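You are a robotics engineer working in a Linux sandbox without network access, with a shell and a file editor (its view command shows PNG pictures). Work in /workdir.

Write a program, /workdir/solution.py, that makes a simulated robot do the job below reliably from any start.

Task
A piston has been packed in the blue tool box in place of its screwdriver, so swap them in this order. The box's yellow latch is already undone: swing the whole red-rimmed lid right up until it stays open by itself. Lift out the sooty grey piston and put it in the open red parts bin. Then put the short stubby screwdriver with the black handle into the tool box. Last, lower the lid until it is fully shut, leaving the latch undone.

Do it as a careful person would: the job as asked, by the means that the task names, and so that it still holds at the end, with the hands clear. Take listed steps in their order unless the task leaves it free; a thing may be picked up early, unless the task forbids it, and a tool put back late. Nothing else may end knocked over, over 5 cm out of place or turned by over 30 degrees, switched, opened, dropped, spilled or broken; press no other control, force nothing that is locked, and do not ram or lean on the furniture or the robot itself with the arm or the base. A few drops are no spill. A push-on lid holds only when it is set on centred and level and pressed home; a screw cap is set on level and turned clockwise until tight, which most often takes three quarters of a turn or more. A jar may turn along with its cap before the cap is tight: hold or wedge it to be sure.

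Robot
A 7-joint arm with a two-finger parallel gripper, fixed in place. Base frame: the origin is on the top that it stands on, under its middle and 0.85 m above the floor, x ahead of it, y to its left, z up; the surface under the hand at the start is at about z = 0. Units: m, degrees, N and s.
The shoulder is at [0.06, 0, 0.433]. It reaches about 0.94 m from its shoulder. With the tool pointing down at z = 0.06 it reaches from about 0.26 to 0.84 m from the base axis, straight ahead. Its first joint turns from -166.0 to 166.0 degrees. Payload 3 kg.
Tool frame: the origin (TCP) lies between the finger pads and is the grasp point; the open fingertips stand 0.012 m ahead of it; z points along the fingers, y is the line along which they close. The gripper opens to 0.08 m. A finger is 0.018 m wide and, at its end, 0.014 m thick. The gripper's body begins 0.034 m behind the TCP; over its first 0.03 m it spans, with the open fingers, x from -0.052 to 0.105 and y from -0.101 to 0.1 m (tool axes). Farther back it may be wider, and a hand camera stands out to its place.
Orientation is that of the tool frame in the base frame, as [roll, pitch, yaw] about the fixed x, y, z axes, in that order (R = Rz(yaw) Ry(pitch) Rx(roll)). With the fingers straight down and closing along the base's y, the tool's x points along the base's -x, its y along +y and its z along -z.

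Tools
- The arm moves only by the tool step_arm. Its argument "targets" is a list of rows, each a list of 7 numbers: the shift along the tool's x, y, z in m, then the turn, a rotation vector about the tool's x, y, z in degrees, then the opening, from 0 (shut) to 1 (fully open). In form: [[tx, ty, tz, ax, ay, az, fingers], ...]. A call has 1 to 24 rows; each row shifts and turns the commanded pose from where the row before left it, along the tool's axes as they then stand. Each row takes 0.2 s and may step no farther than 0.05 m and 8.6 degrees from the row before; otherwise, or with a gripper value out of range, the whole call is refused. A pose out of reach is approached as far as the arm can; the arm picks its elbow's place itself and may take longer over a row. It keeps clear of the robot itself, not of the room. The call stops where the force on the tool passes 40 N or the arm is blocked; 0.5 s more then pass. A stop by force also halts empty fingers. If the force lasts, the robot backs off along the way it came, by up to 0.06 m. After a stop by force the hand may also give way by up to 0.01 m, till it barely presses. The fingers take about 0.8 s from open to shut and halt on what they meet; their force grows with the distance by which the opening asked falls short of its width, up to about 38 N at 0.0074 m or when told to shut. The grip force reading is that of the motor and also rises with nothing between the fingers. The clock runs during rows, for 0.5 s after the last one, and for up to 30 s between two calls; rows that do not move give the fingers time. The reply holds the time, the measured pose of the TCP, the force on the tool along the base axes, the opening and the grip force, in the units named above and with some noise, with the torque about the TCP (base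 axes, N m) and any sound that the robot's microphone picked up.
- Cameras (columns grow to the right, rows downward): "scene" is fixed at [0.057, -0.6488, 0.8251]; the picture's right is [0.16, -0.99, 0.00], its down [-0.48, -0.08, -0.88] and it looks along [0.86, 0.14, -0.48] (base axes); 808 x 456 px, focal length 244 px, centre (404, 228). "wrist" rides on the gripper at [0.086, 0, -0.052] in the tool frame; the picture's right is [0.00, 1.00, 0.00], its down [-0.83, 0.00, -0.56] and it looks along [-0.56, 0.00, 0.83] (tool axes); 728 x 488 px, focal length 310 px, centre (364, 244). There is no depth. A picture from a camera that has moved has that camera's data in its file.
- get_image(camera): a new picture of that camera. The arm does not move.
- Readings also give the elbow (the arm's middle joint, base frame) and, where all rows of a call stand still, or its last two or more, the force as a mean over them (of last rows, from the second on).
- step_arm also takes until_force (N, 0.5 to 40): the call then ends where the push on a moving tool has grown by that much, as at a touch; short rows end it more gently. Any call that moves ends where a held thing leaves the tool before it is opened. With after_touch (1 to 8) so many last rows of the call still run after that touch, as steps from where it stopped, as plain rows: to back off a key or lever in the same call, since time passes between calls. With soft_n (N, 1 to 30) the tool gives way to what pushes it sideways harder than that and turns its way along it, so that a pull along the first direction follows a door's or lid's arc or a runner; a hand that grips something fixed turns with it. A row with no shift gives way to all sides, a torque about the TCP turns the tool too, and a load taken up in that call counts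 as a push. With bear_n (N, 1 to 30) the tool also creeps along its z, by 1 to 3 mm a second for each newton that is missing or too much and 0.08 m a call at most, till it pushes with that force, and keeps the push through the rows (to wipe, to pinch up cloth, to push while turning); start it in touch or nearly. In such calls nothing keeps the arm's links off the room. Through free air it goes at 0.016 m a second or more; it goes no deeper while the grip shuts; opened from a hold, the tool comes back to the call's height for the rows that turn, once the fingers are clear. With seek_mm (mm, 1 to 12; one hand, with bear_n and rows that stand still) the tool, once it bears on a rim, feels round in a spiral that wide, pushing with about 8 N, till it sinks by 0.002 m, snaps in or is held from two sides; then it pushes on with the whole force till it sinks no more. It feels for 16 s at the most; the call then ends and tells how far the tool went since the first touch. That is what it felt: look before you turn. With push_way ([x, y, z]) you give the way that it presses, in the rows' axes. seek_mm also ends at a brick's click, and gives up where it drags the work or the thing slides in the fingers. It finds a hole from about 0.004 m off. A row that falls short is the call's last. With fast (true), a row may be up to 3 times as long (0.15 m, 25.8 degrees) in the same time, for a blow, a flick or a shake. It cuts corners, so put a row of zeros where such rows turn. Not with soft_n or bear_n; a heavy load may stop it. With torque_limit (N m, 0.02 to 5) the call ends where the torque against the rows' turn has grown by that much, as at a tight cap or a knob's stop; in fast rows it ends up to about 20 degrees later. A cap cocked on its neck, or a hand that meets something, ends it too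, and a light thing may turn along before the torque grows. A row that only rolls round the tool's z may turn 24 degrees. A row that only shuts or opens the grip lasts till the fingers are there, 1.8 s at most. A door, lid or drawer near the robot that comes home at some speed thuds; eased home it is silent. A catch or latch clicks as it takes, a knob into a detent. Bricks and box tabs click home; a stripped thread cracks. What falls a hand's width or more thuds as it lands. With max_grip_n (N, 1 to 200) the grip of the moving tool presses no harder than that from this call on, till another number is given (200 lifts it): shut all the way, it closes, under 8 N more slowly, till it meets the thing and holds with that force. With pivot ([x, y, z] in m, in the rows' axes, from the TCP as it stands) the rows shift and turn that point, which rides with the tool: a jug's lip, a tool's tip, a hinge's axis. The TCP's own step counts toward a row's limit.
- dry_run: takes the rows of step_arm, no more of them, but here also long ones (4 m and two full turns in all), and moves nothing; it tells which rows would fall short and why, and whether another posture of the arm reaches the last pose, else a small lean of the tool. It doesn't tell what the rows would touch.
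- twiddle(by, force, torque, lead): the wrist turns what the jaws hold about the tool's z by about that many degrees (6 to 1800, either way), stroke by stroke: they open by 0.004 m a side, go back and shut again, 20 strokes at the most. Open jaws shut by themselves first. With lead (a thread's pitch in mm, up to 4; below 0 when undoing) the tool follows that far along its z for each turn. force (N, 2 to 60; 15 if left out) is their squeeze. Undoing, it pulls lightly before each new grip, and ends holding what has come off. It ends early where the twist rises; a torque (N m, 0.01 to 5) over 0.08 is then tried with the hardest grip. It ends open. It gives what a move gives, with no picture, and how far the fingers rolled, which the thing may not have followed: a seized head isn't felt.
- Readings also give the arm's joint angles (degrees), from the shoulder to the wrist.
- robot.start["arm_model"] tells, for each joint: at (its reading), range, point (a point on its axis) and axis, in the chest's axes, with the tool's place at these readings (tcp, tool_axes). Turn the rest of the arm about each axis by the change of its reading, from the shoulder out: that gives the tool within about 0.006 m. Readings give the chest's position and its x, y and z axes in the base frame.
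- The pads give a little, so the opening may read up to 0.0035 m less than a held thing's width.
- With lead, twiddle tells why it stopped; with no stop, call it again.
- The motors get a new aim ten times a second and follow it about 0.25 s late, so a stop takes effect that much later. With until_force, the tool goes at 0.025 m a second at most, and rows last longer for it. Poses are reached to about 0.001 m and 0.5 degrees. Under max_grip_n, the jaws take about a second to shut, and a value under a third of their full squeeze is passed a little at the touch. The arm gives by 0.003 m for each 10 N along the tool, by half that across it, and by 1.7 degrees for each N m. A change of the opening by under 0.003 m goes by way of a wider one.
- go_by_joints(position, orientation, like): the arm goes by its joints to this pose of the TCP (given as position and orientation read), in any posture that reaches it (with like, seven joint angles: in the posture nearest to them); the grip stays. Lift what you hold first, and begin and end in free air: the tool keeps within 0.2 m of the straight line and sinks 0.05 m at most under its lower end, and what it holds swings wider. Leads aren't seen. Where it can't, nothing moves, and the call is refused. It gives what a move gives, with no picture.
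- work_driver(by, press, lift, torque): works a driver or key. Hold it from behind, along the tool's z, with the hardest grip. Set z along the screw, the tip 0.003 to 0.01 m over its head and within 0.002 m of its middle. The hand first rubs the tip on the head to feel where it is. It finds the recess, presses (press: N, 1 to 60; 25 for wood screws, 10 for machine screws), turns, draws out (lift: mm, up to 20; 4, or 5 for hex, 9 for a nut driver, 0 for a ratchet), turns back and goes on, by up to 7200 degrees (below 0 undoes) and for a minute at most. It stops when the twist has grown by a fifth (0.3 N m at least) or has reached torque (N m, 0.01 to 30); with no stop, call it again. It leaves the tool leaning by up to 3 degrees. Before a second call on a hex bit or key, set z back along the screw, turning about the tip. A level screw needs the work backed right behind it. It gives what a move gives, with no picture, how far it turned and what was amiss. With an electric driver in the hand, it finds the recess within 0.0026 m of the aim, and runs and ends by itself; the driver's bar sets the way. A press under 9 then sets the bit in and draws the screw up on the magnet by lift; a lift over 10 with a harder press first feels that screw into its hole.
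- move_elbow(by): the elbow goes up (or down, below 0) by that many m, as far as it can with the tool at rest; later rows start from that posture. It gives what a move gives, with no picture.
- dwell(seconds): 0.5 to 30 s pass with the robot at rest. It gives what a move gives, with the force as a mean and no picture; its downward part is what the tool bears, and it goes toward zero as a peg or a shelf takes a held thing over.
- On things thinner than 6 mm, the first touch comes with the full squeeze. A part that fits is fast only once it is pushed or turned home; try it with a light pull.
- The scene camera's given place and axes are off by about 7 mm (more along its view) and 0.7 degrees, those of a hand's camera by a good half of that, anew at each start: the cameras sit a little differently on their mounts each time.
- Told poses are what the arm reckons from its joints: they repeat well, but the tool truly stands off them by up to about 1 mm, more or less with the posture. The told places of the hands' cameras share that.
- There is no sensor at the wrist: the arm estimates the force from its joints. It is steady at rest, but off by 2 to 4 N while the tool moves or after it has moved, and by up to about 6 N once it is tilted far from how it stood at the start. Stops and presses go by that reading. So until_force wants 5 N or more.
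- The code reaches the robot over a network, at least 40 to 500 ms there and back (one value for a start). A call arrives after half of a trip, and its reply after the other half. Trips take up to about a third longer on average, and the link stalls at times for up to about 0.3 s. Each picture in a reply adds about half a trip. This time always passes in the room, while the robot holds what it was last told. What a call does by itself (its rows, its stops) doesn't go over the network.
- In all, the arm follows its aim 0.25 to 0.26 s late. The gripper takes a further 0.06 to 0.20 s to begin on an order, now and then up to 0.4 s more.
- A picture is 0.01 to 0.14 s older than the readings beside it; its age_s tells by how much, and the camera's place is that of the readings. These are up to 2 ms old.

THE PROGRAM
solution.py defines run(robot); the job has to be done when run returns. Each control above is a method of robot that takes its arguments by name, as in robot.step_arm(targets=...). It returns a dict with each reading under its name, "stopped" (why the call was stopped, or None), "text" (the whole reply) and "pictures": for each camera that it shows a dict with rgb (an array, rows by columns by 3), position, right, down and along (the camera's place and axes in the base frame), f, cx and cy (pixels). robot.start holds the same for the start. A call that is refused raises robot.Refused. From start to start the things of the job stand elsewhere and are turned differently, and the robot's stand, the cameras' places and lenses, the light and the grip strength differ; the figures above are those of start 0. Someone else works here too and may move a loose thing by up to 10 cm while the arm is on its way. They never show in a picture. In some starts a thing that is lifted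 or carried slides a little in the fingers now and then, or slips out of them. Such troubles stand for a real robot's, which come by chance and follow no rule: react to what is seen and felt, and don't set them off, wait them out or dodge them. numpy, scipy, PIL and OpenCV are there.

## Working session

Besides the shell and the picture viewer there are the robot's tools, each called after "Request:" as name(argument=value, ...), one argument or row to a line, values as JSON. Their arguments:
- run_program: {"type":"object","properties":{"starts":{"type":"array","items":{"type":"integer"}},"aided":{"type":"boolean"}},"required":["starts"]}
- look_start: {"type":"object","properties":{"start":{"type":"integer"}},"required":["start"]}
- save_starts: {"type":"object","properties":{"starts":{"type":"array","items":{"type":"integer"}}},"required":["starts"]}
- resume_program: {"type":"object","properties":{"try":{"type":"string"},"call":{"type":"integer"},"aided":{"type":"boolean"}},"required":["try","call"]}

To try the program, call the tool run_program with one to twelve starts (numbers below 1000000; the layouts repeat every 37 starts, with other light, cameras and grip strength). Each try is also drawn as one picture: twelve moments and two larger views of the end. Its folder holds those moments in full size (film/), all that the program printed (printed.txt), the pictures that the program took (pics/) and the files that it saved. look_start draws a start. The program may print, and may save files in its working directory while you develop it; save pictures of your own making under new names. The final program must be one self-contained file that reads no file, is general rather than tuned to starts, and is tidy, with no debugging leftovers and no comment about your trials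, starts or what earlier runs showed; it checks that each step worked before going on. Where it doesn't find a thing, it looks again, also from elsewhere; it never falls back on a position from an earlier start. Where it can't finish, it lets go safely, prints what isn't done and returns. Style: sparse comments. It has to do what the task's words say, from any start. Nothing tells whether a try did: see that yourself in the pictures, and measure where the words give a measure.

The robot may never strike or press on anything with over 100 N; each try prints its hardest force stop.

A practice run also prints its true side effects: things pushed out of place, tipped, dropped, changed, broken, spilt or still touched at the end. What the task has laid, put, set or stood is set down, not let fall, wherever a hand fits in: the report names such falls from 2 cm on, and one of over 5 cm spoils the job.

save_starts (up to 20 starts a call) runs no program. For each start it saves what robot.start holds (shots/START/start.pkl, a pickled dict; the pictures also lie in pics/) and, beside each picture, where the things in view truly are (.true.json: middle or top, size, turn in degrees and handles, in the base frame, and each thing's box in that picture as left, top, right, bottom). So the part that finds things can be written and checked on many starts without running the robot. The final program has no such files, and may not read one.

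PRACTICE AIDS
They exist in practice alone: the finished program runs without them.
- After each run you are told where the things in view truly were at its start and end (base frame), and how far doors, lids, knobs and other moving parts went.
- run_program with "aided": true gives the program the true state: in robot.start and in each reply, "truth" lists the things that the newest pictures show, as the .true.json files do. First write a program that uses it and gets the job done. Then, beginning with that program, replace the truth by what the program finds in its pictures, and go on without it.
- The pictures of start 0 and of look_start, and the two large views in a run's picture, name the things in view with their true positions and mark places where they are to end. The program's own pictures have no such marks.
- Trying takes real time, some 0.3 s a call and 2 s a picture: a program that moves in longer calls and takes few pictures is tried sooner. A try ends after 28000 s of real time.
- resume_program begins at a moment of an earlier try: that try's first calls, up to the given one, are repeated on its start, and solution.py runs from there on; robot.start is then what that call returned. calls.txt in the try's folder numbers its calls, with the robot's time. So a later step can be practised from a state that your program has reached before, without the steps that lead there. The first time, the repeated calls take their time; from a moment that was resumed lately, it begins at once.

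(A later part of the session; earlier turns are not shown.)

```bash
cd /workdir && python sm.py 046; grep -vE 'elbow|drift' runs/046_start215/log.txt | cut -c1-150 | sed -n 30,110p
```

```text
046_start213 pick-p@11 w39.6 put.75(0 -1 0.5) STOP@110:clock: 109.9 SETBACK:a thing slipped out pick-s@17 w35.5 put.62(0 3 0.1) STOP@181:clock: 180.8 
046_start215 pick-p@11 w39.5 put.66(-2 -0 0.3) pick-s@14 RAKE 15.1 -0.0700 0.0700 pick-s@16(moved 5 8°) RAKE 14.6 -0.0700 0.0700 STOP@228:clock: 227.6 pick-s@18(moved 5 8°) RAKE 15.6 -0.0700 0.0700 pick-s@20(moved 3 7°) RAKE 16.5 -0.0700 0.0800 way87.6@20 pick-s@22 RAKE 17.8 -0.0700 0.0800 way28.3@22 pick-s@24 RAKE 16.1 -0.0700 0.0800 pick-s@28 RAKE 16.5 -0.0700 0.0800 way37.8@28 pick-s@30(moved 7 12°) RAKE 13.7 -0.0700 0.0700 STOP@560:clock: 559.6 pick-s@32 RAKE 14.7 -0.0700 0.0700 pick-s@34 RAKE 13.1 -0.0700 0.0700 STOP@659:clock: 658.8 way13.2@34 pick-s@36 RAKE 12.9 -0.0700 0.0700 way13.2@36 pick-s@38(moved 4 7°) RAKE 13.1 -0.0700 0.0700 pick-s@40(moved 4 8°) RAKE 14.4 -0.0700 0.0700 pick-s@42 RAKE 13.6 -0.0700 0.0700 pick-s@44 RAKE 14.2 -0.0700 0.0700 pick-s@46 RAKE 14.8 -0.0700 0.0700 pick-s@48 RAKE 13.2 -0.0700 0.0700 pick-s@50(moved 4 7°) RAKE 13.5 -0.0700 0.0700 way72.1@50 pick-s@52(moved 5 8°) RAKE 13.8 -0.0700 0.0700 way65.9@52 Stopped because the screwdriver could not be brought to its place. Not done: put the screwdriver into the tool box; shut the lid.
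046_start1001 pick-s@8 w5.3 SETBACK:the fingers closed on pick-s@14 w34.7 ASIDE pick-p@19 w39.7 put.82(-0 0 -0.1) pick-s@22 w35.0 put.78(-3 2 -0.3) 
046_start1008 pick-p@11 w39.4 put.82(1 -1 -0.0) STOP@128:clock: 128.3 pick-s@14 w34.7 put.79(0 1 0.3) 
046_start1013 pick-p@11 w39.8 put.76(-2 -0 0.2) FEEL 0.0066 -0.0057 STOP@152:clock: 152.0 pick-s@14 RAKE 2.9 -0.0600 -0.0500 pick-s@17 w35.0 put.66(-1 -0 -0.2) 
046_start1051 pick-p@11 w39.7 STOP@134:clock: 133.8 SETBACK:a thing slipped out pick-p@33 w33.5 put.79(1 -1 -0.1) FEEL 0.0068 -0.0074 STOP@321:clock: 320.9 pick-s@36 STOP@354:clock: 353.6 short(3 1 18 F-1 2 -2) SETBACK:the hand met something pick-s@42 w35.0 STOP@414:clock: 414.1 SETBACK:a thing slipped out pick-s@47 w35.3 STOP@472:clock: 472.0 SETBACK:a thing slipped out pick-s@53 w31.3 put.75(-0 -0 -0.1) STOP@550:clock: 549.6 short(1 -0 3 F-1 1 0) 
046_start1066 pick-p@11 w39.4 put.81(0 -1 0.5) STOP@140:clock: 140.1 pick-s@14 RAKE 14.2 -0.0700 0.0700 pick-s@16 RAKE 12.7 -0.0700 0.0700 way15.1@16 pick-s@18 RAKE 13.6 -0.0700 0.0700 pick-s@20 RAKE 12.0 -0.0700 0.0700 way14.3@20 pick-s@22 RAKE 12.9 -0.0700 0.0700 pick-s@24 RAKE 12.7 -0.0700 0.0700 pick-s@26 RAKE 12.9 -0.0700 0.0700 pick-s@28(moved 4 6°) RAKE 12.1 -0.0700 0.0700 way12.5@28 pick-s@30 RAKE 12.8 -0.0700 0.0700 pick-s@34 RAKE 11.7 -0.0700 0.0700 way19.5@34 pick-s@36 RAKE 12.3 -0.0700 0.0700 way23.4@36 pick-s@39 w34.0 put.82(0 1 0.1) 
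046_start1083 pick-p@11 STOP@100:clock: 99.9 short(1 -0 28 F0 -1 -1) SETBACK:the hand met something pick-p@15 w47.5 put.82(2 0 -0.3) STOP@163:clock: 162.7 short(0 -2 5 F0 -1 0) STOP@166:clock: 166.1 FEEL 0.0047 0.0048 pick-s@18 w5.4 ASIDE pick-s@20 w35.1 put.62(0 -1 -0.2) 
61 box 0.3888 -0.3915 0.0000 -45.2 0.0000
61   way 2.2 0.3000
81   way 3.1 0.3000
83 look 9 0.3742 -0.4056 0.3009 44.8
83 open 1.1 0.9372
83 box 0.3869 -0.3926 0.0000 -45.7 100.0
83   way 3.0 0.3040
85 look 10 0.4318 -0.3477 0.3051 44.8
85   grey piston 0.3813 -0.3979 0.0275 -31.2 0.97 | 0.3825 -0.3946 0.0240 68.7 0.70 | 0.3276 -0.5476 0.0200 133.2 0.50 |
85   search 1.0 0.0000 0.0000 0.7342 -0.3649 0.0431 -155.4 7.4 -13.8
85   search 0.7882 0.0000 0.0000 0.6788 -0.3990 0.0420 30.8 -6.8 16.9
85   search 0.1831 0.0000 10.7 0.3812 -0.3978 0.0365 41.9 -0.2591 -0.0520
85   way 2.8 0.3040
102 look 11 0.3816 -0.3978 0.1744 42.2
102   grey piston 0.3817 -0.3976 0.0275 -1.8 0.84 | 0.3836 -0.3996 0.0240 57.3 0.76 |
102 pick piston 0.0005 0.0004 0.0000 0.0000 0.3817 -0.3976 0.0275 -1.8
111 lowered 0.0010 0.0002 -0.0000 0.2000 0.8000 0.2000
113 gripped 0.0395 0.0008 0.0000 0.0091 0.0035 -0.0000 -1.0000 2.1 0.5000 0.3000
115   search 1.1 0.0000 0.0000 0.7377 -0.3680 0.0429 -153.4 7.4 -13.2
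115   search 0.8317 0.0000 0.0000 0.6767 -0.3951 0.0424 28.5 -5.4 16.8
115   carry 4.8 15 15 15 15 13 13 12 12 12 12 12 12 12 12 12 16 16 16 16 17
136 look 12 0.6812 -0.3936 0.1788 28.6
136 put 0.6627 -0.0024 -0.0004 0.0000 0.2800
144 lowered 0.0001 -0.0004 0.0009 0.9000 -1.1 0.8000
152   way 2.0 0.3040
156 look 13 0.7074 -0.3436 0.3041 58.8
156   grey piston 0.6776 -0.4022 0.0275 9.9 0.83 | 0.6713 -0.4051 0.0240 19.8 0.80 | 0.4289 -0.2212 0.0200 -130.5 0.64 |
156   search 26.9 4.1 28.6 0.5733 -0.6830 0.0234 -8.1 -15.5 -35.9
156   search 29.8 3.5 32.3 0.5716 -0.6777 0.0208 171.6 -12.5 -45.6
156   search 19.3 9.2 25.2 0.6277 -0.6661 0.0247 7.0 -17.8 -38.0
156   search 15.1 0.0000 -6.3 0.5485 -0.6946 0.0393 78.8 -29.5 -14.7
156   way 2.6 0.3040
174 look 14 0.5442 -0.6857 0.1743 78.6
174   grey screwdriver 0.5848 -0.6886 0.0165 21.5 0.72 | 0.6044 -0.6841 0.0165 -165.9 0.40 |
174 pick screwdriver -0.0012 -0.0003 0.0000 0.0000 0.5848 -0.6886 0.0165 21.5
184 lowered -0.0007 0.0001 0.0003 -0.5000 1.5 -0.6000
184 RAKE 15.1 -0.0700 0.0700
190   way 2.1 0.3040
196 look 15 0.5804 -0.6267 0.3037 93.9
196   grey screwdriver 0.5854 -0.6886 0.0165 20.6 0.76 | 0.4761 -0.4878 0.0165 56.5 0.34 |
196   search 28.4 3.6 31.4 0.5734 -0.6840 0.0213 171.2 -14.5 -43.6
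196   search 29.5 3.3 30.8 0.5708 -0.6781 0.0206 170.5 -12.8 -45.5
196   search 20.2 9.2 30.8 0.6261 -0.6653 0.0248 9.4 -16.5 -38.1
196   search 14.6 0.0000 0.0000 0.5503 -0.6931 0.0384 -104.0 -28.5 -16.5
196   way 2.4 0.3040
217 look 16 0.5454 -0.6849 0.1736 -103.9
217   grey screwdriver 0.5868 -0.6883 0.0165 28.8 0.69 |
217 pick screwdriver 0.0035 -0.0041 0.0000 8.2 0.5868 -0.6883 0.0165 28.8
227 lowered -0.0005 0.0005 0.0007 -1.4 -0.1000 1.8
227 RAKE 14.6 -0.0700 0.0700
228 STOP clock: 227.6
position: [0.5527, -0.6959, 0.037]
orientation: [155.9, 23.0, 71.1]
wrist_force: [-0.4, 0.5, 0.6]
wrist_torque: [0.08, -0.03, 0.09]
grip_width: 0.08
grip_force: 0.1
joint angles: [-53.6, 96.6, -3.2, 28.2, -2.6, 22.7, 53.8]
out of reach, approached as far as the arm can: row 2 (row 2: joint 2 at its end (1 is at the shoulder); short by 0.003 m and 0.0 degrees)
joints allow a turn about the tool's z of: [70.0, -260.0]
chest position: [-0.0, 0.0001, 0.4329]
chest axes: [[1.0, 0.0, 0.0], [0.0, 1.0, 0.0], [0.0, 0.0, 1.0]] 0.0000 -0.0004 -0.0027
232   way 2.0 0.3040
246 look 17 0.5422 -0.6460 0.3043 135.9
246   grey screwdriver 0.5861 -0.6883 0.0165 20.6 0.75 | 0.4796 -0.4900 0.0165 60.1 0.33 |
246   search 29.6 3.6 29.6 0.5735 -0.6831 0.0215 171.3 -14.7 -43.7
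246   search 30.6 3.6 29.5 0.5707 -0.6751 0.0238 -8.9 -14.6 -36.3
246   search 20.5 9.2 28.7 0.6275 -0.6657 0.0248 7.6 -17.6 -38.0
246   search 15.6 0.0000 0.0000 0.5485 -0.6931 0.0433 -100.0 -30.5 -10.9
246   way 2.4 0.3040
269 look 18 0.5455 -0.6840 0.1786 -99.8
269   grey screwdriver 0.5865 -0.6882 0.0165 12.7 0.62 |
269 pick screwdriver -0.0010 0.0050 0.0000 7.9 0.5865 -0.6882 0.0165 12.7
278 lowered -0.0006 -0.0003 0.0003 -1.7 1.0 0.8000
278 RAKE 15.6 -0.0700 0.0700
284   way 2.0 0.3040
298 look 19 0.5397 -0.6485 0.3047 139.8
298   grey screwdriver 0.5886 -0.6944 0.0165 25.4 0.74 | 0.4797 -0.4884 0.0165 60.7 0.35 |
298   search 30.3 5.9 30.7 0.5755 -0.6888 0.0256 -3.9 -16.3 -37.4
298   search 29.2 6.0 30.5 0.5748 -0.6821 0.0239 -5.7 -12.7 -37.1
298   search 20.7 9.8 28.7 0.6294 -0.6680 0.0247 6.4 -18.0 -38.5
```

```bash
cd /workdir && grep -vE 'elbow|drift|look|grey' runs/046_start1066/log.txt | cut -c1-130 | sed -n 10,90p; echo; grep -vE 'elbow|drift|look|grey' runs/046_start1051/log.txt | cut -c1-130 | sed -n 10,90p
```

```text
24   way 3.0 0.3040
38   search 27.7 3.8 28.5 0.5729 -0.6815 0.0240 -6.9 -15.7 -36.3
38   search 31.8 3.5 28.3 0.5700 -0.6746 0.0250 -6.8 -14.7 -37.1
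38   search 18.3 8.9 27.2 0.6300 -0.6651 0.0234 1.4 -17.2 -36.7
38   search 20.1 6.2 -24.8 0.5777 -0.6842 0.0221 -7.8 -12.3 -27.9
38   search 22.0 6.0 -28.3 0.5739 -0.6753 0.0211 -2.5 -7.1 -32.6
38   search 12.4 9.9 -6.3 0.6249 -0.6681 0.0243 32.5 -25.0 -15.9
38   way 3.0 0.3040
57 open 0.3000 0.2762
57 shut 0.6289 0.7765 0.3880 -0.3902
57 box 0.3880 -0.3902 0.0000 -45.0 0.0000
57   way 2.2 0.3000
76   way 3.1 0.3000
78 open 1.1 0.9440
78 box 0.3865 -0.3891 0.0000 -45.7 100.0
78   way 3.0 0.3040
80   search 0.9926 0.0000 -10.5 0.7318 -0.3613 0.0420 -149.1 11.3 -13.7
80   search 0.1829 0.0000 10.6 0.3811 -0.3947 0.0364 52.0 -0.1142 0.3962
80   way 2.8 0.3040
94 pick piston 0.0005 0.0003 0.0000 0.0000 0.3816 -0.3945 0.0275 9.3
104 lowered 0.0003 -0.0007 0.0007 -1.1 0.4000 3.6
106 gripped 0.0394 -0.0004 0.0000 0.0097 0.0035 0.0000 -1.0000 -0.9000 0.3000 3.1
108   search 0.9144 0.0000 -0.0000 0.7345 -0.3605 0.0432 -149.7 8.8 -12.1
108   carry 3.9 15 15 15 15 13 13 13 13 13 13 13 13 10 10 10 10 10 10 12 15 18 18 18 18 18 18 18 15 18
128 put 0.8130 0.0001 -0.0009 0.0000 0.5333
136 lowered -0.0007 0.0006 0.0004 -2.6 -0.6000 2.5
140 STOP clock: 140.1
position: [0.7331, -0.3592, 0.0375]
orientation: [-178.3, -14.8, 30.5]
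wrist_force: [-2.4, -1.8, 2.2]
wrist_torque: [0.14, -0.29, 0.13]
grip_width: 0.0554
grip_force: 0.0
joint angles: [-28.1, 73.1, -2.9, 61.5, 24.9, 41.9, 102.3]
joints allow a turn about the tool's z of: [20.0, -340.0]
chest position: [0.0002, -0.0, 0.433]
chest axes: [[1.0, 0.0, 0.0], [0.0, 1.0, 0.0], [0.0, 0.0, 1.0]]
stopped in row 9: the force on the tool changed by as much as was asked; the commanded pose now lies on the row's line, as far alo
144   way 2.0 0.3040
148   search 28.8 3.6 33.2 0.5735 -0.6828 0.0212 172.1 -13.9 -45.6
148   search 28.9 3.4 37.3 0.5718 -0.6770 0.0204 172.1 -11.8 -46.5
148   search 22.6 8.6 29.6 0.6285 -0.6633 0.0243 -176.2 -18.6 -39.8
148   search 14.2 0.0000 -0.0000 0.5496 -0.6931 0.0391 79.3 -28.6 -15.4
148   way 2.4 0.3040
170 pick screwdriver -0.0008 -0.0007 0.0000 0.3000 0.5849 -0.6882 0.0165 21.8
179 lowered -0.0002 0.0003 -0.0000 -0.1000 2.2 0.9000
179 RAKE 14.2 -0.0700 0.0700
185   way 2.1 0.3040
190   search 29.1 3.4 34.3 0.5733 -0.6820 0.0208 171.7 -13.8 -46.0
190   search 29.7 3.1 33.6 0.5713 -0.6762 0.0209 171.6 -12.6 -45.9
190   search 19.4 8.8 27.7 0.6281 -0.6638 0.0242 4.8 -17.6 -37.9
190   search 12.7 0.0000 -0.0000 0.5519 -0.6890 0.0378 72.0 -28.4 -13.5
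190   way 2.4 0.3040
203 pick screwdriver -0.0003 -0.0021 0.0000 0.9000 0.5850 -0.6885 0.0165 22.4
213 lowered -0.0006 0.0004 0.0002 1.0 1.0 0.0000
213 RAKE 12.7 -0.0700 0.0700
222   way 15.1 0.3040
228   search 28.8 3.5 35.3 0.5735 -0.6827 0.0210 172.0 -13.7 -45.7
228   search 30.2 3.5 33.4 0.5702 -0.6750 0.0241 -7.3 -14.0 -36.8
228   search 19.6 8.7 26.5 0.6268 -0.6636 0.0247 7.4 -17.6 -37.9
228   search 13.6 0.0000 -6.9 0.5501 -0.6927 0.0407 78.1 -29.9 -12.7
228   way 2.4 0.3040
242 pick screwdriver -0.0004 -0.0013 0.0000 0.0000 0.5852 -0.6884 0.0165 22.1
251 lowered -0.0007 0.0008 0.0003 -1.7 3.5 1.0
251 RAKE 13.6 -0.0700 0.0700
258   way 2.1 0.3040
263   search 26.7 4.2 33.2 0.5737 -0.6819 0.0239 -5.5 -14.7 -36.7
263   search 29.1 3.9 33.5 0.5713 -0.6737 0.0234 -5.9 -12.2 -37.0
263   search 20.1 8.4 25.7 0.6271 -0.6620 0.0245 6.3 -17.7 -38.3
263   search 12.0 0.0000 0.0000 0.5536 -0.6867 0.0376 69.6 -28.5 -12.8
263   way 2.4 0.3040
278 pick screwdriver -0.0007 -0.0019 0.0000 1.5 0.5846 -0.6883 0.0165 25.4
287 lowered -0.0008 0.0013 -0.0016 0.0000 0.1000 1.0
287 RAKE 12.0 -0.0700 0.0700
296   way 14.3 0.3040
305   search 27.7 4.1 30.2 0.5732 -0.6819 0.0245 -6.0 -15.9 -36.6
305   search 29.9 3.6 39.3 0.5720 -0.6749 0.0215 174.2 -11.2 -46.1
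305   search 19.5 8.4 25.7 0.6275 -0.6624 0.0243 5.5 -17.5 -38.0
305   search 12.9 0.0000 0.0000 0.5515 -0.6912 0.0381 76.2 -28.3 -15.6
305   way 2.4 0.3040
319 pick screwdriver -0.0005 -0.0017 0.0000 1.0000 0.5849 -0.6882 0.0165 24.9

31   way 3.0 0.3040
38   search 0.2356 0.0000 0.0000 0.8401 -0.0180 0.0182 100.2 0.4464 -3.8
38   way 3.0 0.3040
47 open 0.3000 0.3644
47 shut 0.6545 0.7846 0.4511 0.0010
47 box 0.4511 0.0010 0.0000 -0.4000 0.0000
47   way 2.2 0.3000
71   way 3.1 0.3000
79 open 1.1 0.9423
79 box 0.4511 0.0037 0.0000 -0.6667 100.0
79   way 3.0 0.3040
82   search 0.7131 0.0000 0.0000 0.6696 0.1401 0.0415 -2.3 -3.0 19.3
82   search 0.2143 0.0000 14.6 0.4507 -0.0040 0.0365 86.0 -0.9047 0.3728
82   way 2.8 0.3040
102 pick piston 0.0002 0.0003 0.0000 0.0000 0.4508 -0.0036 0.0275 9.0
113 lowered 0.0001 0.0005 0.0006 1.0 0.5000 2.4
115 gripped 0.0397 -0.0000 0.0000 0.0092 0.0122 0.0000 -0.9999 0.2000 1.2 1.2
118   search 0.7277 0.0000 0.0000 0.6697 0.1326 0.0416 -2.8 -2.1 18.8
118   carry 3.2 15 15 15 15 13 13 12 12 12 12 12 12 12 12 12 12 12 17
134 STOP clock: 133.8
position: [0.7213, 0.0386, 0.1247]
orientation: [176.3, -12.9, -156.3]
wrist_force: [-0.8, -1.2, -0.8]
wrist_torque: [0.26, -0.28, 0.01]
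grip_width: 0.0
grip_force: 25.3
joint angles: [10.4, 51.9, -8.6, 84.5, 7.0, 57.6, -23.5]
joints allow a turn about the tool's z of: [160.0, -210.0]
chest position: [0.0001, 0.0002, 0.433]
chest axes: [[1.0, 0.0, 0.0], [0.0, 1.0, 0.0], [0.0, 0.0, 1.0]]
heard: thud
stopped in row 6: the held thing left the tool; the commanded pose is now the measured one -0.0000 0.0003 -0.0002
136 SETBACK a thing slipped out of the fingers
139   way 2.4 0.3040
144 bin 0.4493 0.9029 0.7041 0.1570 -3.0
144   way 3.0 0.3040
147 bin 0.5820 0.9051 0.7038 0.1574 -2.8
147   way 3.0 0.3040
152 open 1.1 0.9410
152 box 0.4511 0.0035 0.0000 -0.6667 100.0
152   way 3.0 0.3040
157   way 3.0 0.3040
161   way 3.0 0.3040
166   way 3.2 0.3040
173   way 3.0 0.3040
177   way 3.0 0.3040
181   way 3.0 0.3040
186   way 3.1 0.3040
191   way 3.2 0.3040
196   way 3.2 0.3040
199   way 3.0 0.3040
203   way 3.5 0.3040
209   way 3.5 0.3040
216   way 3.2 0.3040
221   way 3.3 0.3040
226   way 3.3 0.3040
235   way 3.0 0.3040
240   way 3.0 0.3040
245   search 0.7021 0.0000 -0.0000 0.6687 0.1422 0.0413 0.9095 -4.4 19.3
245   search 4.6 0.0000 -0.0000 0.6662 0.0051 0.0235 -79.0 53.9 18.2
245   search 4.4 0.0000 0.0000 0.6707 0.0062 0.0271 94.4 37.6 12.5
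245   way 2.3 0.3040
267 pick piston 0.0005 0.0002 0.0000 1.8 0.6665 0.0084 0.0200 1.5
279 lowered 0.0009 -0.0002 0.0002 -2.5 1.1 1.2
281 gripped 0.0335 -0.0014 0.0000 0.0046 0.0000 1.0000 -0.0000 -1.9 1.0 0.1000
284   search 1.4 0.0000 0.0000 0.6630 0.1330 0.0392 -2.2 -7.3 23.9
284   search 4.2 0.0000 -42.0 0.7402 0.1480 0.0443 177.9 -1.9 -4.2
284   search 1.5 0.0000 -0.0000 0.6645 0.1107 0.0404 -0.5343 -6.6 21.8
284   carry 2.4 11 14 14 14 14 14 14 14 14 13 13 13 13 13 11 11 10 10 17
305 put 0.7932 0.0006 -0.0010 0.0000 -0.0800
314 lowered 0.0006 -0.0007 -0.0006 -1.2 1.5 -1.2
317 FEEL 0.0068 -0.0074
321 STOP clock: 320.9
position: [0.665, 0.1311, 0.0334]
orientation: [-171.2, -23.7, 175.7]
wrist_force: [-2.8, 0.7, 2.1]
wrist_torque: [-0.28, -0.42, 0.05]
grip_width: 0.0632
grip_force: 0.0
joint angles: [13.6, 63.2, -1.2, 77.3, -0.6, 64.6, 15.7]
joints allow a turn about the tool's z of: [120.0, -250.0]
```

```bash
cd /workdir && sed -n 75,145p src/a_geom.py; cat src/e_plan.py
```

```text
def shifted(T, by):
    return pose(at(T) + by, T[..., :3, :3])


def apply(T, points):
    return np.asarray(points) @ np.swapaxes(T[..., :3, :3], -1, -2) + (at(T) if T.ndim == 2 else at(T)[:, None])


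def inv(T):
    return np.linalg.inv(T)


def hand_axes(yaw, lean=(0, 0, 0)):
    """Fingers down, spun by yaw, then leant by a level rotation vector."""
    return turn(lean) @ turn(np.multiply.outer(yaw, Z)) @ DOWN


def yaw_and_lean(T):
    along = T[:3, 2]
    lean = unit(np.cross(-Z, along)) * np.degrees(np.arccos(np.clip(-along[2], -1, 1)))
    return heading(-turn(-lean) @ T[:3, 0]), lean


# ---------------------------------------------------------------- the arm

SHOULDER = np.array([0.06, 0.0, 0.433])
UPPER_ARM, FOREARM, ELBOW_OFFSET, WRIST_OFFSET, HAND_LENGTH = 0.316, 0.384, 0.0825, 0.088, 0.207
JOINT_LOW = np.array([-164, -99, -164, 6, -164, 4, -209])
JOINT_HIGH = np.array([164, 99, 164, 174, 164, 179, 119])


class Posture:
    """Elbow-up inverse kinematics for a stack of tool poses."""

    def __init__(self, T, swivel=0.0):
        T = T.reshape(-1, 4, 4)
        upper, lower = np.hypot(UPPER_ARM, ELBOW_OFFSET), np.hypot(FOREARM, ELBOW_OFFSET)
        swivel = np.radians(np.broadcast_to(swivel, len(T)))[:, None]
        tool = T[:, :3, 2]
        flange = at(T) - HAND_LENGTH * tool
        forearm = unit(flange - SHOULDER)
        for _ in range(8):
            out = unit(forearm - tool * dot(forearm, tool)[:, None])
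            wrist = flange - WRIST_OFFSET * out
            span = norm(wrist - SHOULDER)[:, None]
            line = (wrist - SHOULDER) / span
            level = unit(np.cross(Z, line))
            elbow_axis = level * np.cos(swivel) + np.cross(line, level) * np.sin(swivel)
            up = np.cross(line, elbow_axis)
            bend = np.arccos(np.clip((lower**2 + span**2 - upper**2) / (2 * lower * span), -1, 1))
            bend += np.arctan2(ELBOW_OFFSET, FOREARM)
            forearm = line * np.cos(bend) - up * np.sin(bend)
        rise = np.arccos(np.clip((upper**2 + span**2 - lower**2) / (2 * upper * span), -1, 1))
        rise += np.arctan2(ELBOW_OFFSET, UPPER_ARM)
        upper_arm = line * np.cos(rise) + up * np.sin(rise)
        shoulder_axis = unit(np.cross(Z, upper_arm))
        shoulder_axis *= np.where(dot(shoulder_axis, level) < 0, -1, 1)[:, None]
        self.wrist, self.forearm, self.wrist_axis = wrist, forearm, np.cross(out, tool)
        self.joints = np.stack([
            angle_about(Z, Y, shoulder_axis), angle_about(shoulder_axis, Z, upper_arm),
            angle_about(upper_arm, shoulder_axis, elbow_axis), angle_about(elbow_axis, upper_arm, forearm) % 360,
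            angle_about(forearm, elbow_axis, self.wrist_axis), angle_about(self.wrist_axis, forearm, tool),
            wrap(angle_about(tool, self.wrist_axis, T[:, :3, 1]) + 45) - 45], 1)
        slack = upper + lower - span[:, 0]
        joint_room = np.minimum(self.joints - JOINT_LOW, JOINT_HIGH - self.joints).min(1)
        # Below zero the pose is out of reach; from one on it is comfortable.
        self.ease = np.minimum((slack - 0.004) / 0.004, (joint_room - 4) / 6)


# ---------------------------------------------------------------- room for the arm

def edge_points(half):
    ends = corners(-half, half)
    return np.vstack([np.linspace(a, b, int(norm(b - a) / 0.009) + 2)
                      for a, b in itertools.combinations(ends, 2) if (a != b).sum() == 1])


class Blocks:
    """A union of cuboids, each given as (frame, one corner, the opposite corner)."""

    def __init__(self, blocks):
        frames = np.array([T @ pose(np.add(a, b) / 2) for T, a, b in blocks])
        halves = np.array([np.abs(np.subtract(a, b)) / 2 for _, a, b in blocks])
        self.corners = np.vstack([apply(T, corners(-half, half)) for T, half in zip(frames, halves)])
        self.edges = np.vstack([apply(T, edge_points(half)) for T, half in zip(frames, halves)])
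        self.to_local = inv(frames)[:, :3].swapaxes(0, 1).reshape(-1, 4).astype(np.float32)
        self.halves = halves.T[..., None].astype(np.float32)

    def gap(self, points):
        local = self.to_local[:, :3] @ points.reshape(-1, 3).T.astype(np.float32) + self.to_local[:, 3:]
        out = np.abs(local).reshape(*self.halves.shape[:2], -1) - self.halves
        gaps = np.sqrt((np.maximum(out, 0) ** 2).sum(0)) + np.minimum(out.max(0), 0)
        return gaps.min(0).reshape(points.shape[:-1])


@functools.lru_cache(None)
def hand_blocks(opening):
    level = np.eye(4)
    fingers = [(flat(0, 0, yaw) @ pose(opening / 2 * Y), *part) for yaw in (0, 180) for part in FINGER_PARTS]
    return Blocks(fingers + [
        (level, (-0.023, -0.102, -0.055), (0.023, 0.102, -0.034)),
        (level, (-0.027, -0.102, -0.075), (0.027, 0.102, -0.055)),
        (level, (-0.032, -0.102, -0.105), (0.032, 0.102, -0.075)),
        (level, (-0.03, -0.092, -0.14), (0.03, 0.0, -0.105)),
        (level, (-0.053, -0.017, -0.083), (-0.02, 0.017, -0.047)),
        (level, (-0.042, -0.06, -0.105), (-0.02, 0.06, -0.055)),
        (level, (-0.036, -0.095, -0.105), (-0.02, 0.095, -0.055)),
        (level, (0.03, -0.007, -0.15), (0.1, 0.007, -0.09)),
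        (pose((0.093, 0, -0.068), turn(-34 * Y)), (-0.0135, -0.0135, -0.0135), (0.0135, 0.0135, 0.0135)),
        (pose((0.053, 0, -0.079), turn(-23.5 * Y)), (-0.03, -0.007, -0.013), (0.03, 0.007, 0.0))])


def fingertips(poses, opening):
    return apply(poses, [(0, side * (opening / 2 + 0.006), 0.012) for side in (1, -1)]).swapaxes(0, 1)


def box_blocks(box, lid_angle):
    lid = lid_frame(box, lid_angle)
    walls = [(box @ flat(0, 0.004, yaw) @ pose((0, out, BOX_RIM), turn(-6 * X)), (-long, -0.006, -BOX_RIM), (long, 0, 0))
             for yaw, out, long in ((0, 0.067, 0.121), (90, 0.121, 0.067), (180, 0.067, 0.121), (270, 0.121, 0.067))]
    return walls + [(lid, (-0.126, -0.08, 0.086), (0.126, 0.073, 0.135)), (lid, (-0.05, -0.121, 0.092), (0.008, -0.066, 0.113))]


def bin_blocks(T):
    w, n, h = BIN_SIZE
    blocks = [(T, (-w, -n, 0), (w, 0.004 - n, BIN_FRONT)), (T, (-w, n - 0.004, 0), (w, n, h)),
              (T, (-w, 0.102, 0), (w, n, 0.112))]
    for side in (1, -1):
        blocks += [(T, (side * w, -n, 0), (side * (w - 0.004), n, h)), (T, (side * w, -n, 0), (side * 0.062, 0.004 - n, h))]
    return blocks


def inset(T, hollow, points):
    """How far inside the walls of the box or bin the points lie."""
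    local = apply(inv(T), points)[..., :2]
    return np.minimum(local - hollow[0], hollow[1] - local).min(-1)


# Balls round the wrist and forearm: offsets along the wrist's axis and the forearm, and the radius.
WRIST_BALLS = np.array([(0, 0, 0.056), (0.04, 0, 0.054), (0.08, 0, 0.053), (0.088, -0.05, 0.04), (0.08, -0.11, 0.04),
                        (0.03, -0.07, 0.05), (0.02, -0.14, 0.055), (0.05, -0.18, 0.05), (0, -0.22, 0.06)])
FLANGE_BALLS = np.array([(-0.125, 0.048), (-0.16, 0.048), (-0.2, 0.048), (-0.25, 0.05)])
HEADROOM = 0.605  # a shelf hangs over the bench
BALL_RADII = np.concatenate([WRIST_BALLS[:, 2], FLANGE_BALLS[:, 1]])


class Clutter:
    """How high unknown things may stand: space is free where bare bench was seen through it."""
    CELL, HALF = 0.01, 0.7

    def __init__(self, middle):
        self.grid = level_grid(middle, self.HALF, self.CELL, 0.0)
        self.heights = np.full(self.grid.shape[:2], HEADROOM, np.float32)

    def carve(self, view, bare):
        bare = cv2.erode(cv2.morphologyEx(bare * view.clear, cv2.MORPH_CLOSE, disc(2)), disc(3))
        for z in np.arange(0, 0.26, 0.02):
            free = view.sample(bare, self.grid + z * Z) > 0.9
            self.heights[free] = np.minimum(self.heights[free], z)

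    def height(self, point):
        return lookup(self.heights, self.pixels(point[None]))[0]

    def depth(self, area):
        return cv2.distanceTransform(np.uint8(area), cv2.DIST_L2, 5) * self.CELL

    def pixels(self, points):
        return (points - self.grid[0, 0])[..., :2] / self.CELL


class Room:
    """The obstacles at one moment, and what it costs to put the tool among them."""

    def __init__(self, box, lid_angle, parts_bin, clutter, places):
        self.box, self.bin, self.clutter = box, parts_bin, clutter
        self.solid = Blocks(box_blocks(box, lid_angle) + bin_blocks(parts_bin))
        self.loose = np.vstack([apply(T, thing.points) for thing, T in places.items()] + [-Z])
        self.edges = self.solid.edges[self.solid.edges[:, 2] > 0.02]
        known = self.inset(clutter.grid) > -0.025
        for T in places.values():
            known |= norm(clutter.grid - at(T)) < 0.05
        # The box stands at the bench's front edge, and the floor beyond may look like bench.
        behind = apply(inv(box), clutter.grid)[..., 1]
        bare = (known | (clutter.heights == 0)) & (behind > -0.14)
        self.heights = clutter.heights * ~known * (behind > -0.1)
        self.open_bench = clutter.depth(cv2.morphologyEx(np.uint8(bare), cv2.MORPH_CLOSE, disc(2)))

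    def without_things(self):
        room = copy.copy(self)
        room.loose = self.loose[-1:]
        return room

    def inset(self, points):
        return np.maximum(inset(self.box, BOX_HOLLOW, points), inset(self.bin, BIN_HOLLOW, points))

    def floor(self, points):
        return FLOOR * (self.inset(points) > 0)

    def wall_between(self, a, b):
        return self.solid.gap(np.linspace(a, b, 24)).min(0) < 0.001

    def check(self, poses, swivel, opening, held=None):
        """For each pose: the posture, the gaps left at several parts, and how far it dips into unseen space."""
        posture, hand = Posture(poses, swivel), hand_blocks(round(opening, 3))
        balls = np.hstack([
            posture.wrist[:, None] + WRIST_BALLS[:, :2] @ np.stack([posture.wrist_axis, posture.forearm], 1),
            apply(poses, np.outer(FLANGE_BALLS[:, 0], Z))])
        tips = apply(poses, hand.corners)
        gaps = [self.solid.gap(tips).min(1), (self.solid.gap(balls) - BALL_RADII).min(1) - 0.008,
                2 * (tips[..., 2].min(1) - self.floor(at(poses))) + 0.001,
                10 * (HEADROOM - (balls[..., 2] + BALL_RADII)[:, [0, 2, -1]].max(1))]
        for points in (self.edges, self.loose):
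            local = apply(inv(poses), points)
            near = (np.abs(local - (0.028, 0, -0.064)) < (0.115, 0.135, 0.11)).all(-1)
            gap = np.full(near.shape, 0.03)
            if near.any():
                gap[near] = hand.gap(local[near])
            gaps.append(gap.min(1))
        if held is not None:
            load = apply(poses, held[::3])
            gaps.append(self.solid.gap(load).min(1) + 0.002)
            tips = np.hstack([tips, load])
        lowest = np.hstack([tips, balls - np.outer(BALL_RADII, Z)])
        dip = ramp(lookup(self.heights, self.clutter.pixels(lowest)) - lowest[..., 2], 0, 0.03)
        return posture, np.stack(gaps, 1), (dip * (0.1 + np.exp(-lowest[..., 2] / 0.1))).sum(1)

    def cost(self, poses, swivel, opening, held=None, margin=0.008):
        """A price for each pose, and a fault that is above zero where the pose is not possible."""
        posture, gaps, dip = self.check(poses, swivel, opening, held)
        price = 4 * (ramp(gaps, margin, 0) ** 2).sum(1) + ramp(posture.ease, 1, 0) ** 2 + 0.3 * dip
        return np.array([price, np.maximum(0, -posture.ease) + np.maximum(0, 0.002 - gaps).sum(1) / 0.004])

    def visit_cost(self, poses, swivel, opening, held=None):
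        """The price and fault of going down to each pose and coming away again."""
        way = [poses] + [hover(poses, rise) for rise in (0, 0.035, 0.075, HOVER)]
        price, fault = self.cost(np.vstack(way), np.tile(swivel, len(way)), opening, held).reshape(2, len(way), -1).max(1)
        return price + 0.15 * (swivel != 0) + (swivel / 60) ** 2, fault + np.maximum(0, -Posture(way[-1]).ease)


# ---------------------------------------------------------------- choosing poses

HOVER, LOOKOUT_HEIGHT = 0.12, 0.304
BENDS = (0, -0.15, 0.15, -0.3, 0.3, -0.5, 0.5)
RANDOM = np.random.default_rng(0)
Plan = collections.namedtuple("Plan", "pose swivel opening price")


def hover(T, rise=HOVER):
    """The pose drawn back along the fingers and then raised."""
    return shifted(T @ pose(-0.018 * Z), rise * Z)


def search(cost, poses, opening, reach):
    """Improves each pose at random, with the elbow's swivel, and keeps the best; None if none is possible."""
    poses, swivels = np.repeat(poses, 3, 0), np.tile([0.0, 25.0, -25.0], len(poses))
    price, fault = cost(poses, swivels)
    best = np.argsort(price + 15 * fault)[:14]
    poses, swivels = poses[best], swivels[best]
    for scale in np.geomspace(1, 0.06, 24):
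        tries = max(24, 160 // len(poses))
        steps = scale * RANDOM.normal(size=(len(poses) * tries, 7))
        steps *= (RANDOM.random(steps.shape) < 0.6) * RANDOM.uniform(0.3, 1.3, (len(steps), 1))
        steps[::tries] = 0
        poses, swivels = np.repeat(poses, tries, 0), np.repeat(swivels, tries) + 30 * steps[:, 6]
        poses = pose(at(poses) + reach * steps[:, :3], poses[:, :3, :3] @ turn(12 * steps[:, 3:6]))
        swivels = np.clip(swivels, -55, 55) * (np.abs(swivels) > 6)
        price, fault = cost(poses, swivels)
        total = price + 15 * fault + 2 * (fault > 0) / scale
        best = total.reshape(-1, tries).argmin(1) + np.arange(0, len(total), tries)
        best = best[total[best].argsort()][:max(2, int(0.8 * len(best)))]
        poses, swivels = poses[best], swivels[best]
    LOG('  search', price[best[0]], fault[best[0]], swivels[0], *at(poses[0]), yaw_and_lean(poses[0])[0], *yaw_and_lean(poses[0])[1][:2])
    return None if fault[best[0]] > 0.05 else Plan(poses[0], swivels[0], opening, price[best[0]])


def cheapest(plans, enough):
    best = None
    for plan in plans:
        if plan and (best is None or plan.price < best.price):
            best = plan
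        if best and best.price < enough:
            break
    return best


def slant(sine):
    return np.degrees(np.arcsin(np.clip(sine, -1, 1)))


def excess(value, low, high):
    return np.abs(value - np.clip(value, low, high))


def seeds(room, places, yaws):
    """Poses at these places, leant as far as the reach or the box's end walls ask."""
    found = []
    for place, yaw in itertools.product(places, yaws):
        out = (place - SHOULDER) * [1, 1, 0]
        lean = np.clip(400 * (norm(out) - 0.3 * place[2] - 0.76), 0, 32) * unit(out)
        if inset(room.box, BOX_HOLLOW, place) > 0:
            lean = 200 * (place - at(room.box))
        found.append(pose(place, hand_axes(yaw, np.cross(lean, Z))))
    return np.array(found)


def on_shaft(along):
    return along > 0.035


def plan_grip(room, thing, place, span, opening):
    """A grip across the thing; `span` is the least, best and greatest place along its axis."""
    upright, (low, along, high) = stands(place), span
    play = (0.003, 0.012 if opening == FULL_OPENING else 0.004, 0.004)
    shortfall = 0.003 if on_shaft(along) else 0.007

    def cost(poses, swivel):
        local = inv(poses) @ place
        axis = local[:, :3, 0]
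        slide = -dot(at(local), axis)
        off = at(local) + slide[:, None] * axis
        askew, pitch = slant(axis[:, 1]), slant(axis[:, 0] if upright else axis[:, 2])
        price, fault = room.visit_cost(poses, swivel, opening)
        if thing is PISTON and not upright:
            # Its ends can be gripped well off the axis, but one of them is hollow.
            by_ends = np.abs(askew) > 65
            off[by_ends, ::2] *= 0.35
            price += 2.0 * by_ends
            askew = 0.7 * ((askew + 45) % 90 - 45)
        price += ((off / play) ** 2).sum(1) + ((slide - along) / 0.005) ** 2 + (askew / 12) ** 2 + (pitch / 15) ** 2
        # The screwdriver only fits into the box with its tip away from the hand camera.
        price += 2.0 * (thing is DRIVER) * (axis[:, 0] > 0)
        fault += (excess(slide, low, high) + excess(norm(off[:, ::2]), 0, shortfall)) / 0.003 + excess(askew, -32, 32) / 10
        return price, fault + 9 * room.wall_between(*fingertips(poses, opening))

    yaw = heading(room.box[:3, 0] if upright else place[:3, 0])
    yaws = yaw + (np.arange(0, 360, 30) if upright else np.add.outer(range(0, 360, 90), [-20, 0, 0, 20]).ravel())
    return search(cost, seeds(room, [apply(place, along * X) + 0.002 * Z], yaws), opening, 0.007)


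def easier_shifts(room, thing, place):
    """Short, free ways over the floor to where the thing is gripped more easily, the best first."""
    shifts = level_grid((0, 0), 0.09, 0.01, 0.0).reshape(-1, 3)
    path = at(place) + shifts[:, None] * np.linspace(0, 1, 12)[:, None]
    bench = lookup(room.open_bench, room.clutter.pixels(path))
    free = (room.solid.gap(path[:, 2:]).min(1) > 0.008) & (bench.min(1) >= min(0.05, bench[0, 0]))
    yaws = heading(room.box[:3, 0] if thing is PISTON else place[:3, 0]) + np.arange(0, 360, 45 if thing is PISTON else 180)
    grips = pose((at(place) + 0.004 * Z + shifts)[:, None], hand_axes(yaws)).reshape(-1, 4, 4)
    price, fault = room.cost(grips, 20, 0.06, margin=0.012)
    price = (price + 15 * fault).reshape(len(shifts), -1).min(1) + norm(shifts) / 0.05
    now = price[norm(shifts).argmin()]
    price[~free | (norm(shifts) < 0.015)] = np.inf
    limit = max(0.8 * now, price.min() + 2)
    while price.min() < limit:
        shift = shifts[price.argmin()]
        price[unit(shifts) @ unit(shift) > 0.85] = np.inf
        yield shift


def plan_rake(room, thing, place, shift):
    """A pose with one open fingertip behind the thing, or else just over it, to draw it along."""
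    way, body = unit(shift), thing.parts[0] @ place[:3, :3].T
    back, top = (-body @ way).max() + 0.012, body[:, 2].max()
    ends = [corners((-0.009, side * 0.04, 0.012), (0.009, side * 0.054, 0.012)) for side in (1, -1)]

    def cost(poses, swivel):
        tips = np.array([apply(poses, end) for end in ends]) - at(place)
        lowest = (tips * softmax(-tips[..., 2:] / 0.003, axis=2)).sum(2)
        tip = lowest[norm(lowest + back * way).argmin(0), np.arange(len(poses))]
        behind, aside = -tip @ way, tip @ np.cross(Z, way)
        price, fault = room.visit_cost(poses, swivel, FULL_OPENING)
        price += ((behind - back) / 0.008) ** 2 + (tip[:, 2] / 0.01) ** 2 + (aside / 0.004) ** 2
        fault += (excess(behind, -0.002, 1) + excess(tip[:, 2], -1, top + 0.009) + excess(aside, -0.012, 0.012)) / 0.003
        fault += room.without_things().cost(shifted(poses, 0.02 * way - 0.003 * Z), swivel, FULL_OPENING)[1]
        return price, fault + 9 * room.wall_between(at(place), at(place) + tip)

    starts = seeds(room, [at(place) - back * way / 2 + top * Z], heading(room.box[:3, 0]) + np.arange(0, 360, 15))
    return search(cost, np.vstack([starts @ pose((0, side, -0.012)) for side in (-0.046, 0.046)]), FULL_OPENING, 0.007)


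def settled(hold, thing):
    """The thing's pose in the hand once the closing fingers have centred and squared it."""
    axis = hold[:3, 0]
    square = np.sign(axis[1]) * Y if thing is PISTON and abs(axis[1]) > 0.7 else unit(axis * [1, 0, 1])
    slide = -at(hold) @ axis
    twist = turn(unit(np.cross(axis, square)) * slant(norm(np.cross(axis, square))))
    return pose((at(hold) + slide * (axis - square)) * [1, 0, 1], twist @ hold[:3, :3])


def fall(thing, places, floor):
    """How far the thing would sink if it were let go at these places."""
    return apply(places, [0 * X, thing.middle])[..., 2].max(-1) - floor - thing.rests[0][0][2, 3]


def plan_release(room, thing, hold, opening, starts, wish):
    """A pose that sets the held thing down gently; `wish` gives the price and fault of where it ends."""
    held = apply(hold, thing.points)

    def cost(poses, swivel):
        floor = room.floor(at(poses))
        gap = apply(poses, held)[..., 2].min(1) - floor
        drop = fall(thing, poses @ hold, floor)
        price, fault = np.add(room.visit_cost(poses, swivel, opening, held), wish(poses @ hold))
        return (price + (np.abs(gap) + drop) / 0.012 + 4 * ramp(drop, 0.012, 0.02),
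                fault + excess(gap, -0.001, 1) / 0.003 + excess(drop, -1, 0.046) / 0.01)

    return search(cost, starts, opening, 0.014)


def raised(poses, height):
    return shifted(poses, np.outer(np.maximum(0, height - poses[..., 2, 3]), Z))


def bent(sweep, bend, lag=0.0):
    """The sweep bowed sideways, with its shift lagging behind its turn."""
    shift, bow = at(sweep[-1]) - at(sweep[0]), np.sin(np.linspace(0, np.pi, len(sweep)))
    return shifted(sweep, np.outer(bow, bend * np.cross(Z, shift) - lag * shift))


def plan_way(room, sweep, swivels, opening):
    """The empty hand's straight sweep, raised and bent no more than needed."""
    heights = np.arange(0.05, 0.32, 0.025)
    ends = sum(np.maximum.accumulate(room.cost(raised(end, heights), swivel, opening)[1])
               for end, swivel in zip(sweep[[0, -1]], swivels))
    best = np.inf, None
    for (height, end_fault), bend in itertools.product(zip(heights, ends), BENDS):
        way = raised(bent(sweep, bend), height)
        price, fault = room.cost(way, 0, opening, margin=0.028)
        total = price.max() + price.mean() + 15 * (fault.sum() + end_fault) + way[:, 2, 3].mean() / 0.1 + abs(bend)
        if total < best[0]:
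            best = total, way
    LOG('  way', best[0], best[1][:, 2, 3].max())
    return best[1]


def cheapest_levels(tolls):
    """The least sum through a table of steps by levels, from level 0 to level 0, and the top level at each step."""
    totals, sources = np.where(np.arange(tolls.shape[1]) == 0, 0, np.inf), []
    for toll in tolls:
        climb = np.cumsum(toll) - toll / 2
        sums = totals[:, None] + (toll[:, None] + toll + np.abs(climb[:, None] - climb)) / 2
        totals = sums.min(0)
        sources.append(sums.argmin(0))
    levels = [0]
    for source in sources[::-1]:
        levels.insert(0, source[levels[0]])
    return totals[0], np.maximum(levels[:-1], levels[1:])


def plan_carry(room, sweep, swivels, opening, held):
    """A way that keeps the load low and far from the bench's edge, and rises only for a wall."""
    steps = np.r_[0, :len(sweep), -1]
    heights = np.arange(sweep[:, 2, 3].min(), 0.32, 0.015)
    drift = np.resize([10, -10], len(sweep) - 2)  # the elbow strays a little while the arm moves
    swivel = np.tile([swivels[0], 0, *drift, 0, swivels[1]], len(heights))
    best = np.inf, None
    for bend, lag in itertools.product((*BENDS, -0.65, 0.65), (0, 0.32, -0.32)):
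        way = bent(sweep, bend, lag)
        way[1:-1, 2, 3] = 0
        poses = np.vstack([raised(way[steps], height) for height in heights])
        price, fault = room.cost(poses, swivel, opening, held, margin=0.022)
        height = poses[:, 2, 3]
        # What slips out may bounce, and rolls mostly along the line on which the fingers close.
        landing = at(poses) + np.multiply.outer([-0.7, 0, 0.7], height[:, None] * poses[:, :3, 1])
        bench = lookup(room.open_bench, room.clutter.pixels(landing))
        risk = ramp(room.inset(at(poses)), 0.04, 0.01) * (height / 0.1) ** 2 * (0.5 + 3 * ramp(bench, 0.13, 0).mean(0))
        tolls = (1 + 4 * price + height / 0.5 + risk) / len(steps) + 15 * fault
        total, levels = cheapest_levels(tolls.reshape(len(heights), -1).T)
        if total + abs(bend) < best[0]:
            best = total + abs(bend), raised(way, heights[levels[1:-1]])
    LOG('  carry', best[0], *np.int32(100 * best[1][:, 2, 3]))
    return best[1]


def plan_lookout(room, now, point):
    """A pose that puts the hand camera as nearly over the point as reach and obstacles allow."""
    spins, short = np.array(list(itertools.product(range(-180, 180, 15), (0, 0.05, 0.1)))).T
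    axes = hand_axes(yaw_and_lean(now)[0] + spins) @ turn(np.outer(21 - 120 * short, Y))
    out = (point - axes @ HAND_CAMERA + short[:, None] * axes[..., 0] - SHOULDER) * [1, 1, 0]
    reach = np.clip(norm(out), 0.3, 0.76 + 0.2 * dot(axes[..., 2], unit(out)))
    poses = pose(SHOULDER * [1, 1, 0] + unit(out) * reach[:, None] + LOOKOUT_HEIGHT * Z, axes)
    price, fault = room.cost(poses, 0, FULL_OPENING, margin=0.035)
    return poses[np.argmin(price + 99 * fault + (np.abs(norm(out) - reach) + short) / 0.05 + np.abs(spins) / 90)]
```

```bash
cd /workdir && sed -n 78,92p runs/046_start215/calls.txt | cut -c1-220; grep -A3 -B6 RAKE runs/023_start67/log.txt | cut -c1-140 | head -60; ls runs/046_start215/film
```

```text
78 196.3 s get_image
79 213.4 s step_arm
80 214.8 s step_arm
81 216.1 s go_by_joints
82 217.4 s go_by_joints
83 217.5 s get_image
84 218.8 s step_arm
85 224.2 s step_arm
86 226.6 s step_arm
87 227.6 s step_arm
88 228.6 s step_arm
89 229.4 s step_arm
90 231.8 s step_arm
91 233.5 s step_arm
92 234.6 s go_by_joints
180 look 14 0.5483 -0.6832 0.1758 79.8
180    truth stubby screwdriver [0.586, -0.687, 0.016] 23.0 0
180   grey screwdriver 0.5855 -0.6856 0.0165 22.1 0.73 | 0.6051 -0.6767 0.0165 -151.8 0.41 |
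180   grey piston 0.5849 -0.6835 0.0235 -27.3 0.70 | 0.5886 -0.6798 0.0200 27.3 0.62 |
180 pick screwdriver -0.0012 -0.0010 0.0000 0.0000 0.5855 -0.6856 0.0165 22.1
190 lowered 0.0002 0.0003 -0.0003 -0.6000 -1.5 -0.5000
190 RAKE 12.6 -0.0785 0.0785
198   way 2.1 0.3100
201 elbow 0.0000 0.2307
205 elbow 0.0000 1.5
--
219 look 16 0.5495 -0.6780 0.1718 78.7
219    truth stubby screwdriver [0.581, -0.675, 0.018] 23.0 42
219   grey screwdriver 0.5815 -0.6731 0.0165 17.9 0.74 | 0.6052 -0.6706 0.0165 175.5 0.37 |
219   grey piston 0.5818 -0.6705 0.0235 -33.3 0.68 | 0.5849 -0.6679 0.0200 25.8 0.62 |
219 pick screwdriver -0.0005 0.0002 0.0000 1.2 0.5815 -0.6731 0.0165 17.9
230 lowered 0.0005 0.0008 -0.0001 -2.0 -1.2 0.0000
230 RAKE 6.6 -0.0685 0.0685
239   way 13.0 0.3100
246 look 17 0.5788 -0.6108 0.3091 93.8
246    truth stubby screwdriver [0.57, -0.626, 0.016] 28.0 166
00_0s.png
01_28s.png
02_78s.png
03_111s.png
04_181s.png
05_240s.png
06_353s.png
07_445s.png
08_628s.png
09_781s.png
10_1030s.png
11_1105s.png
```

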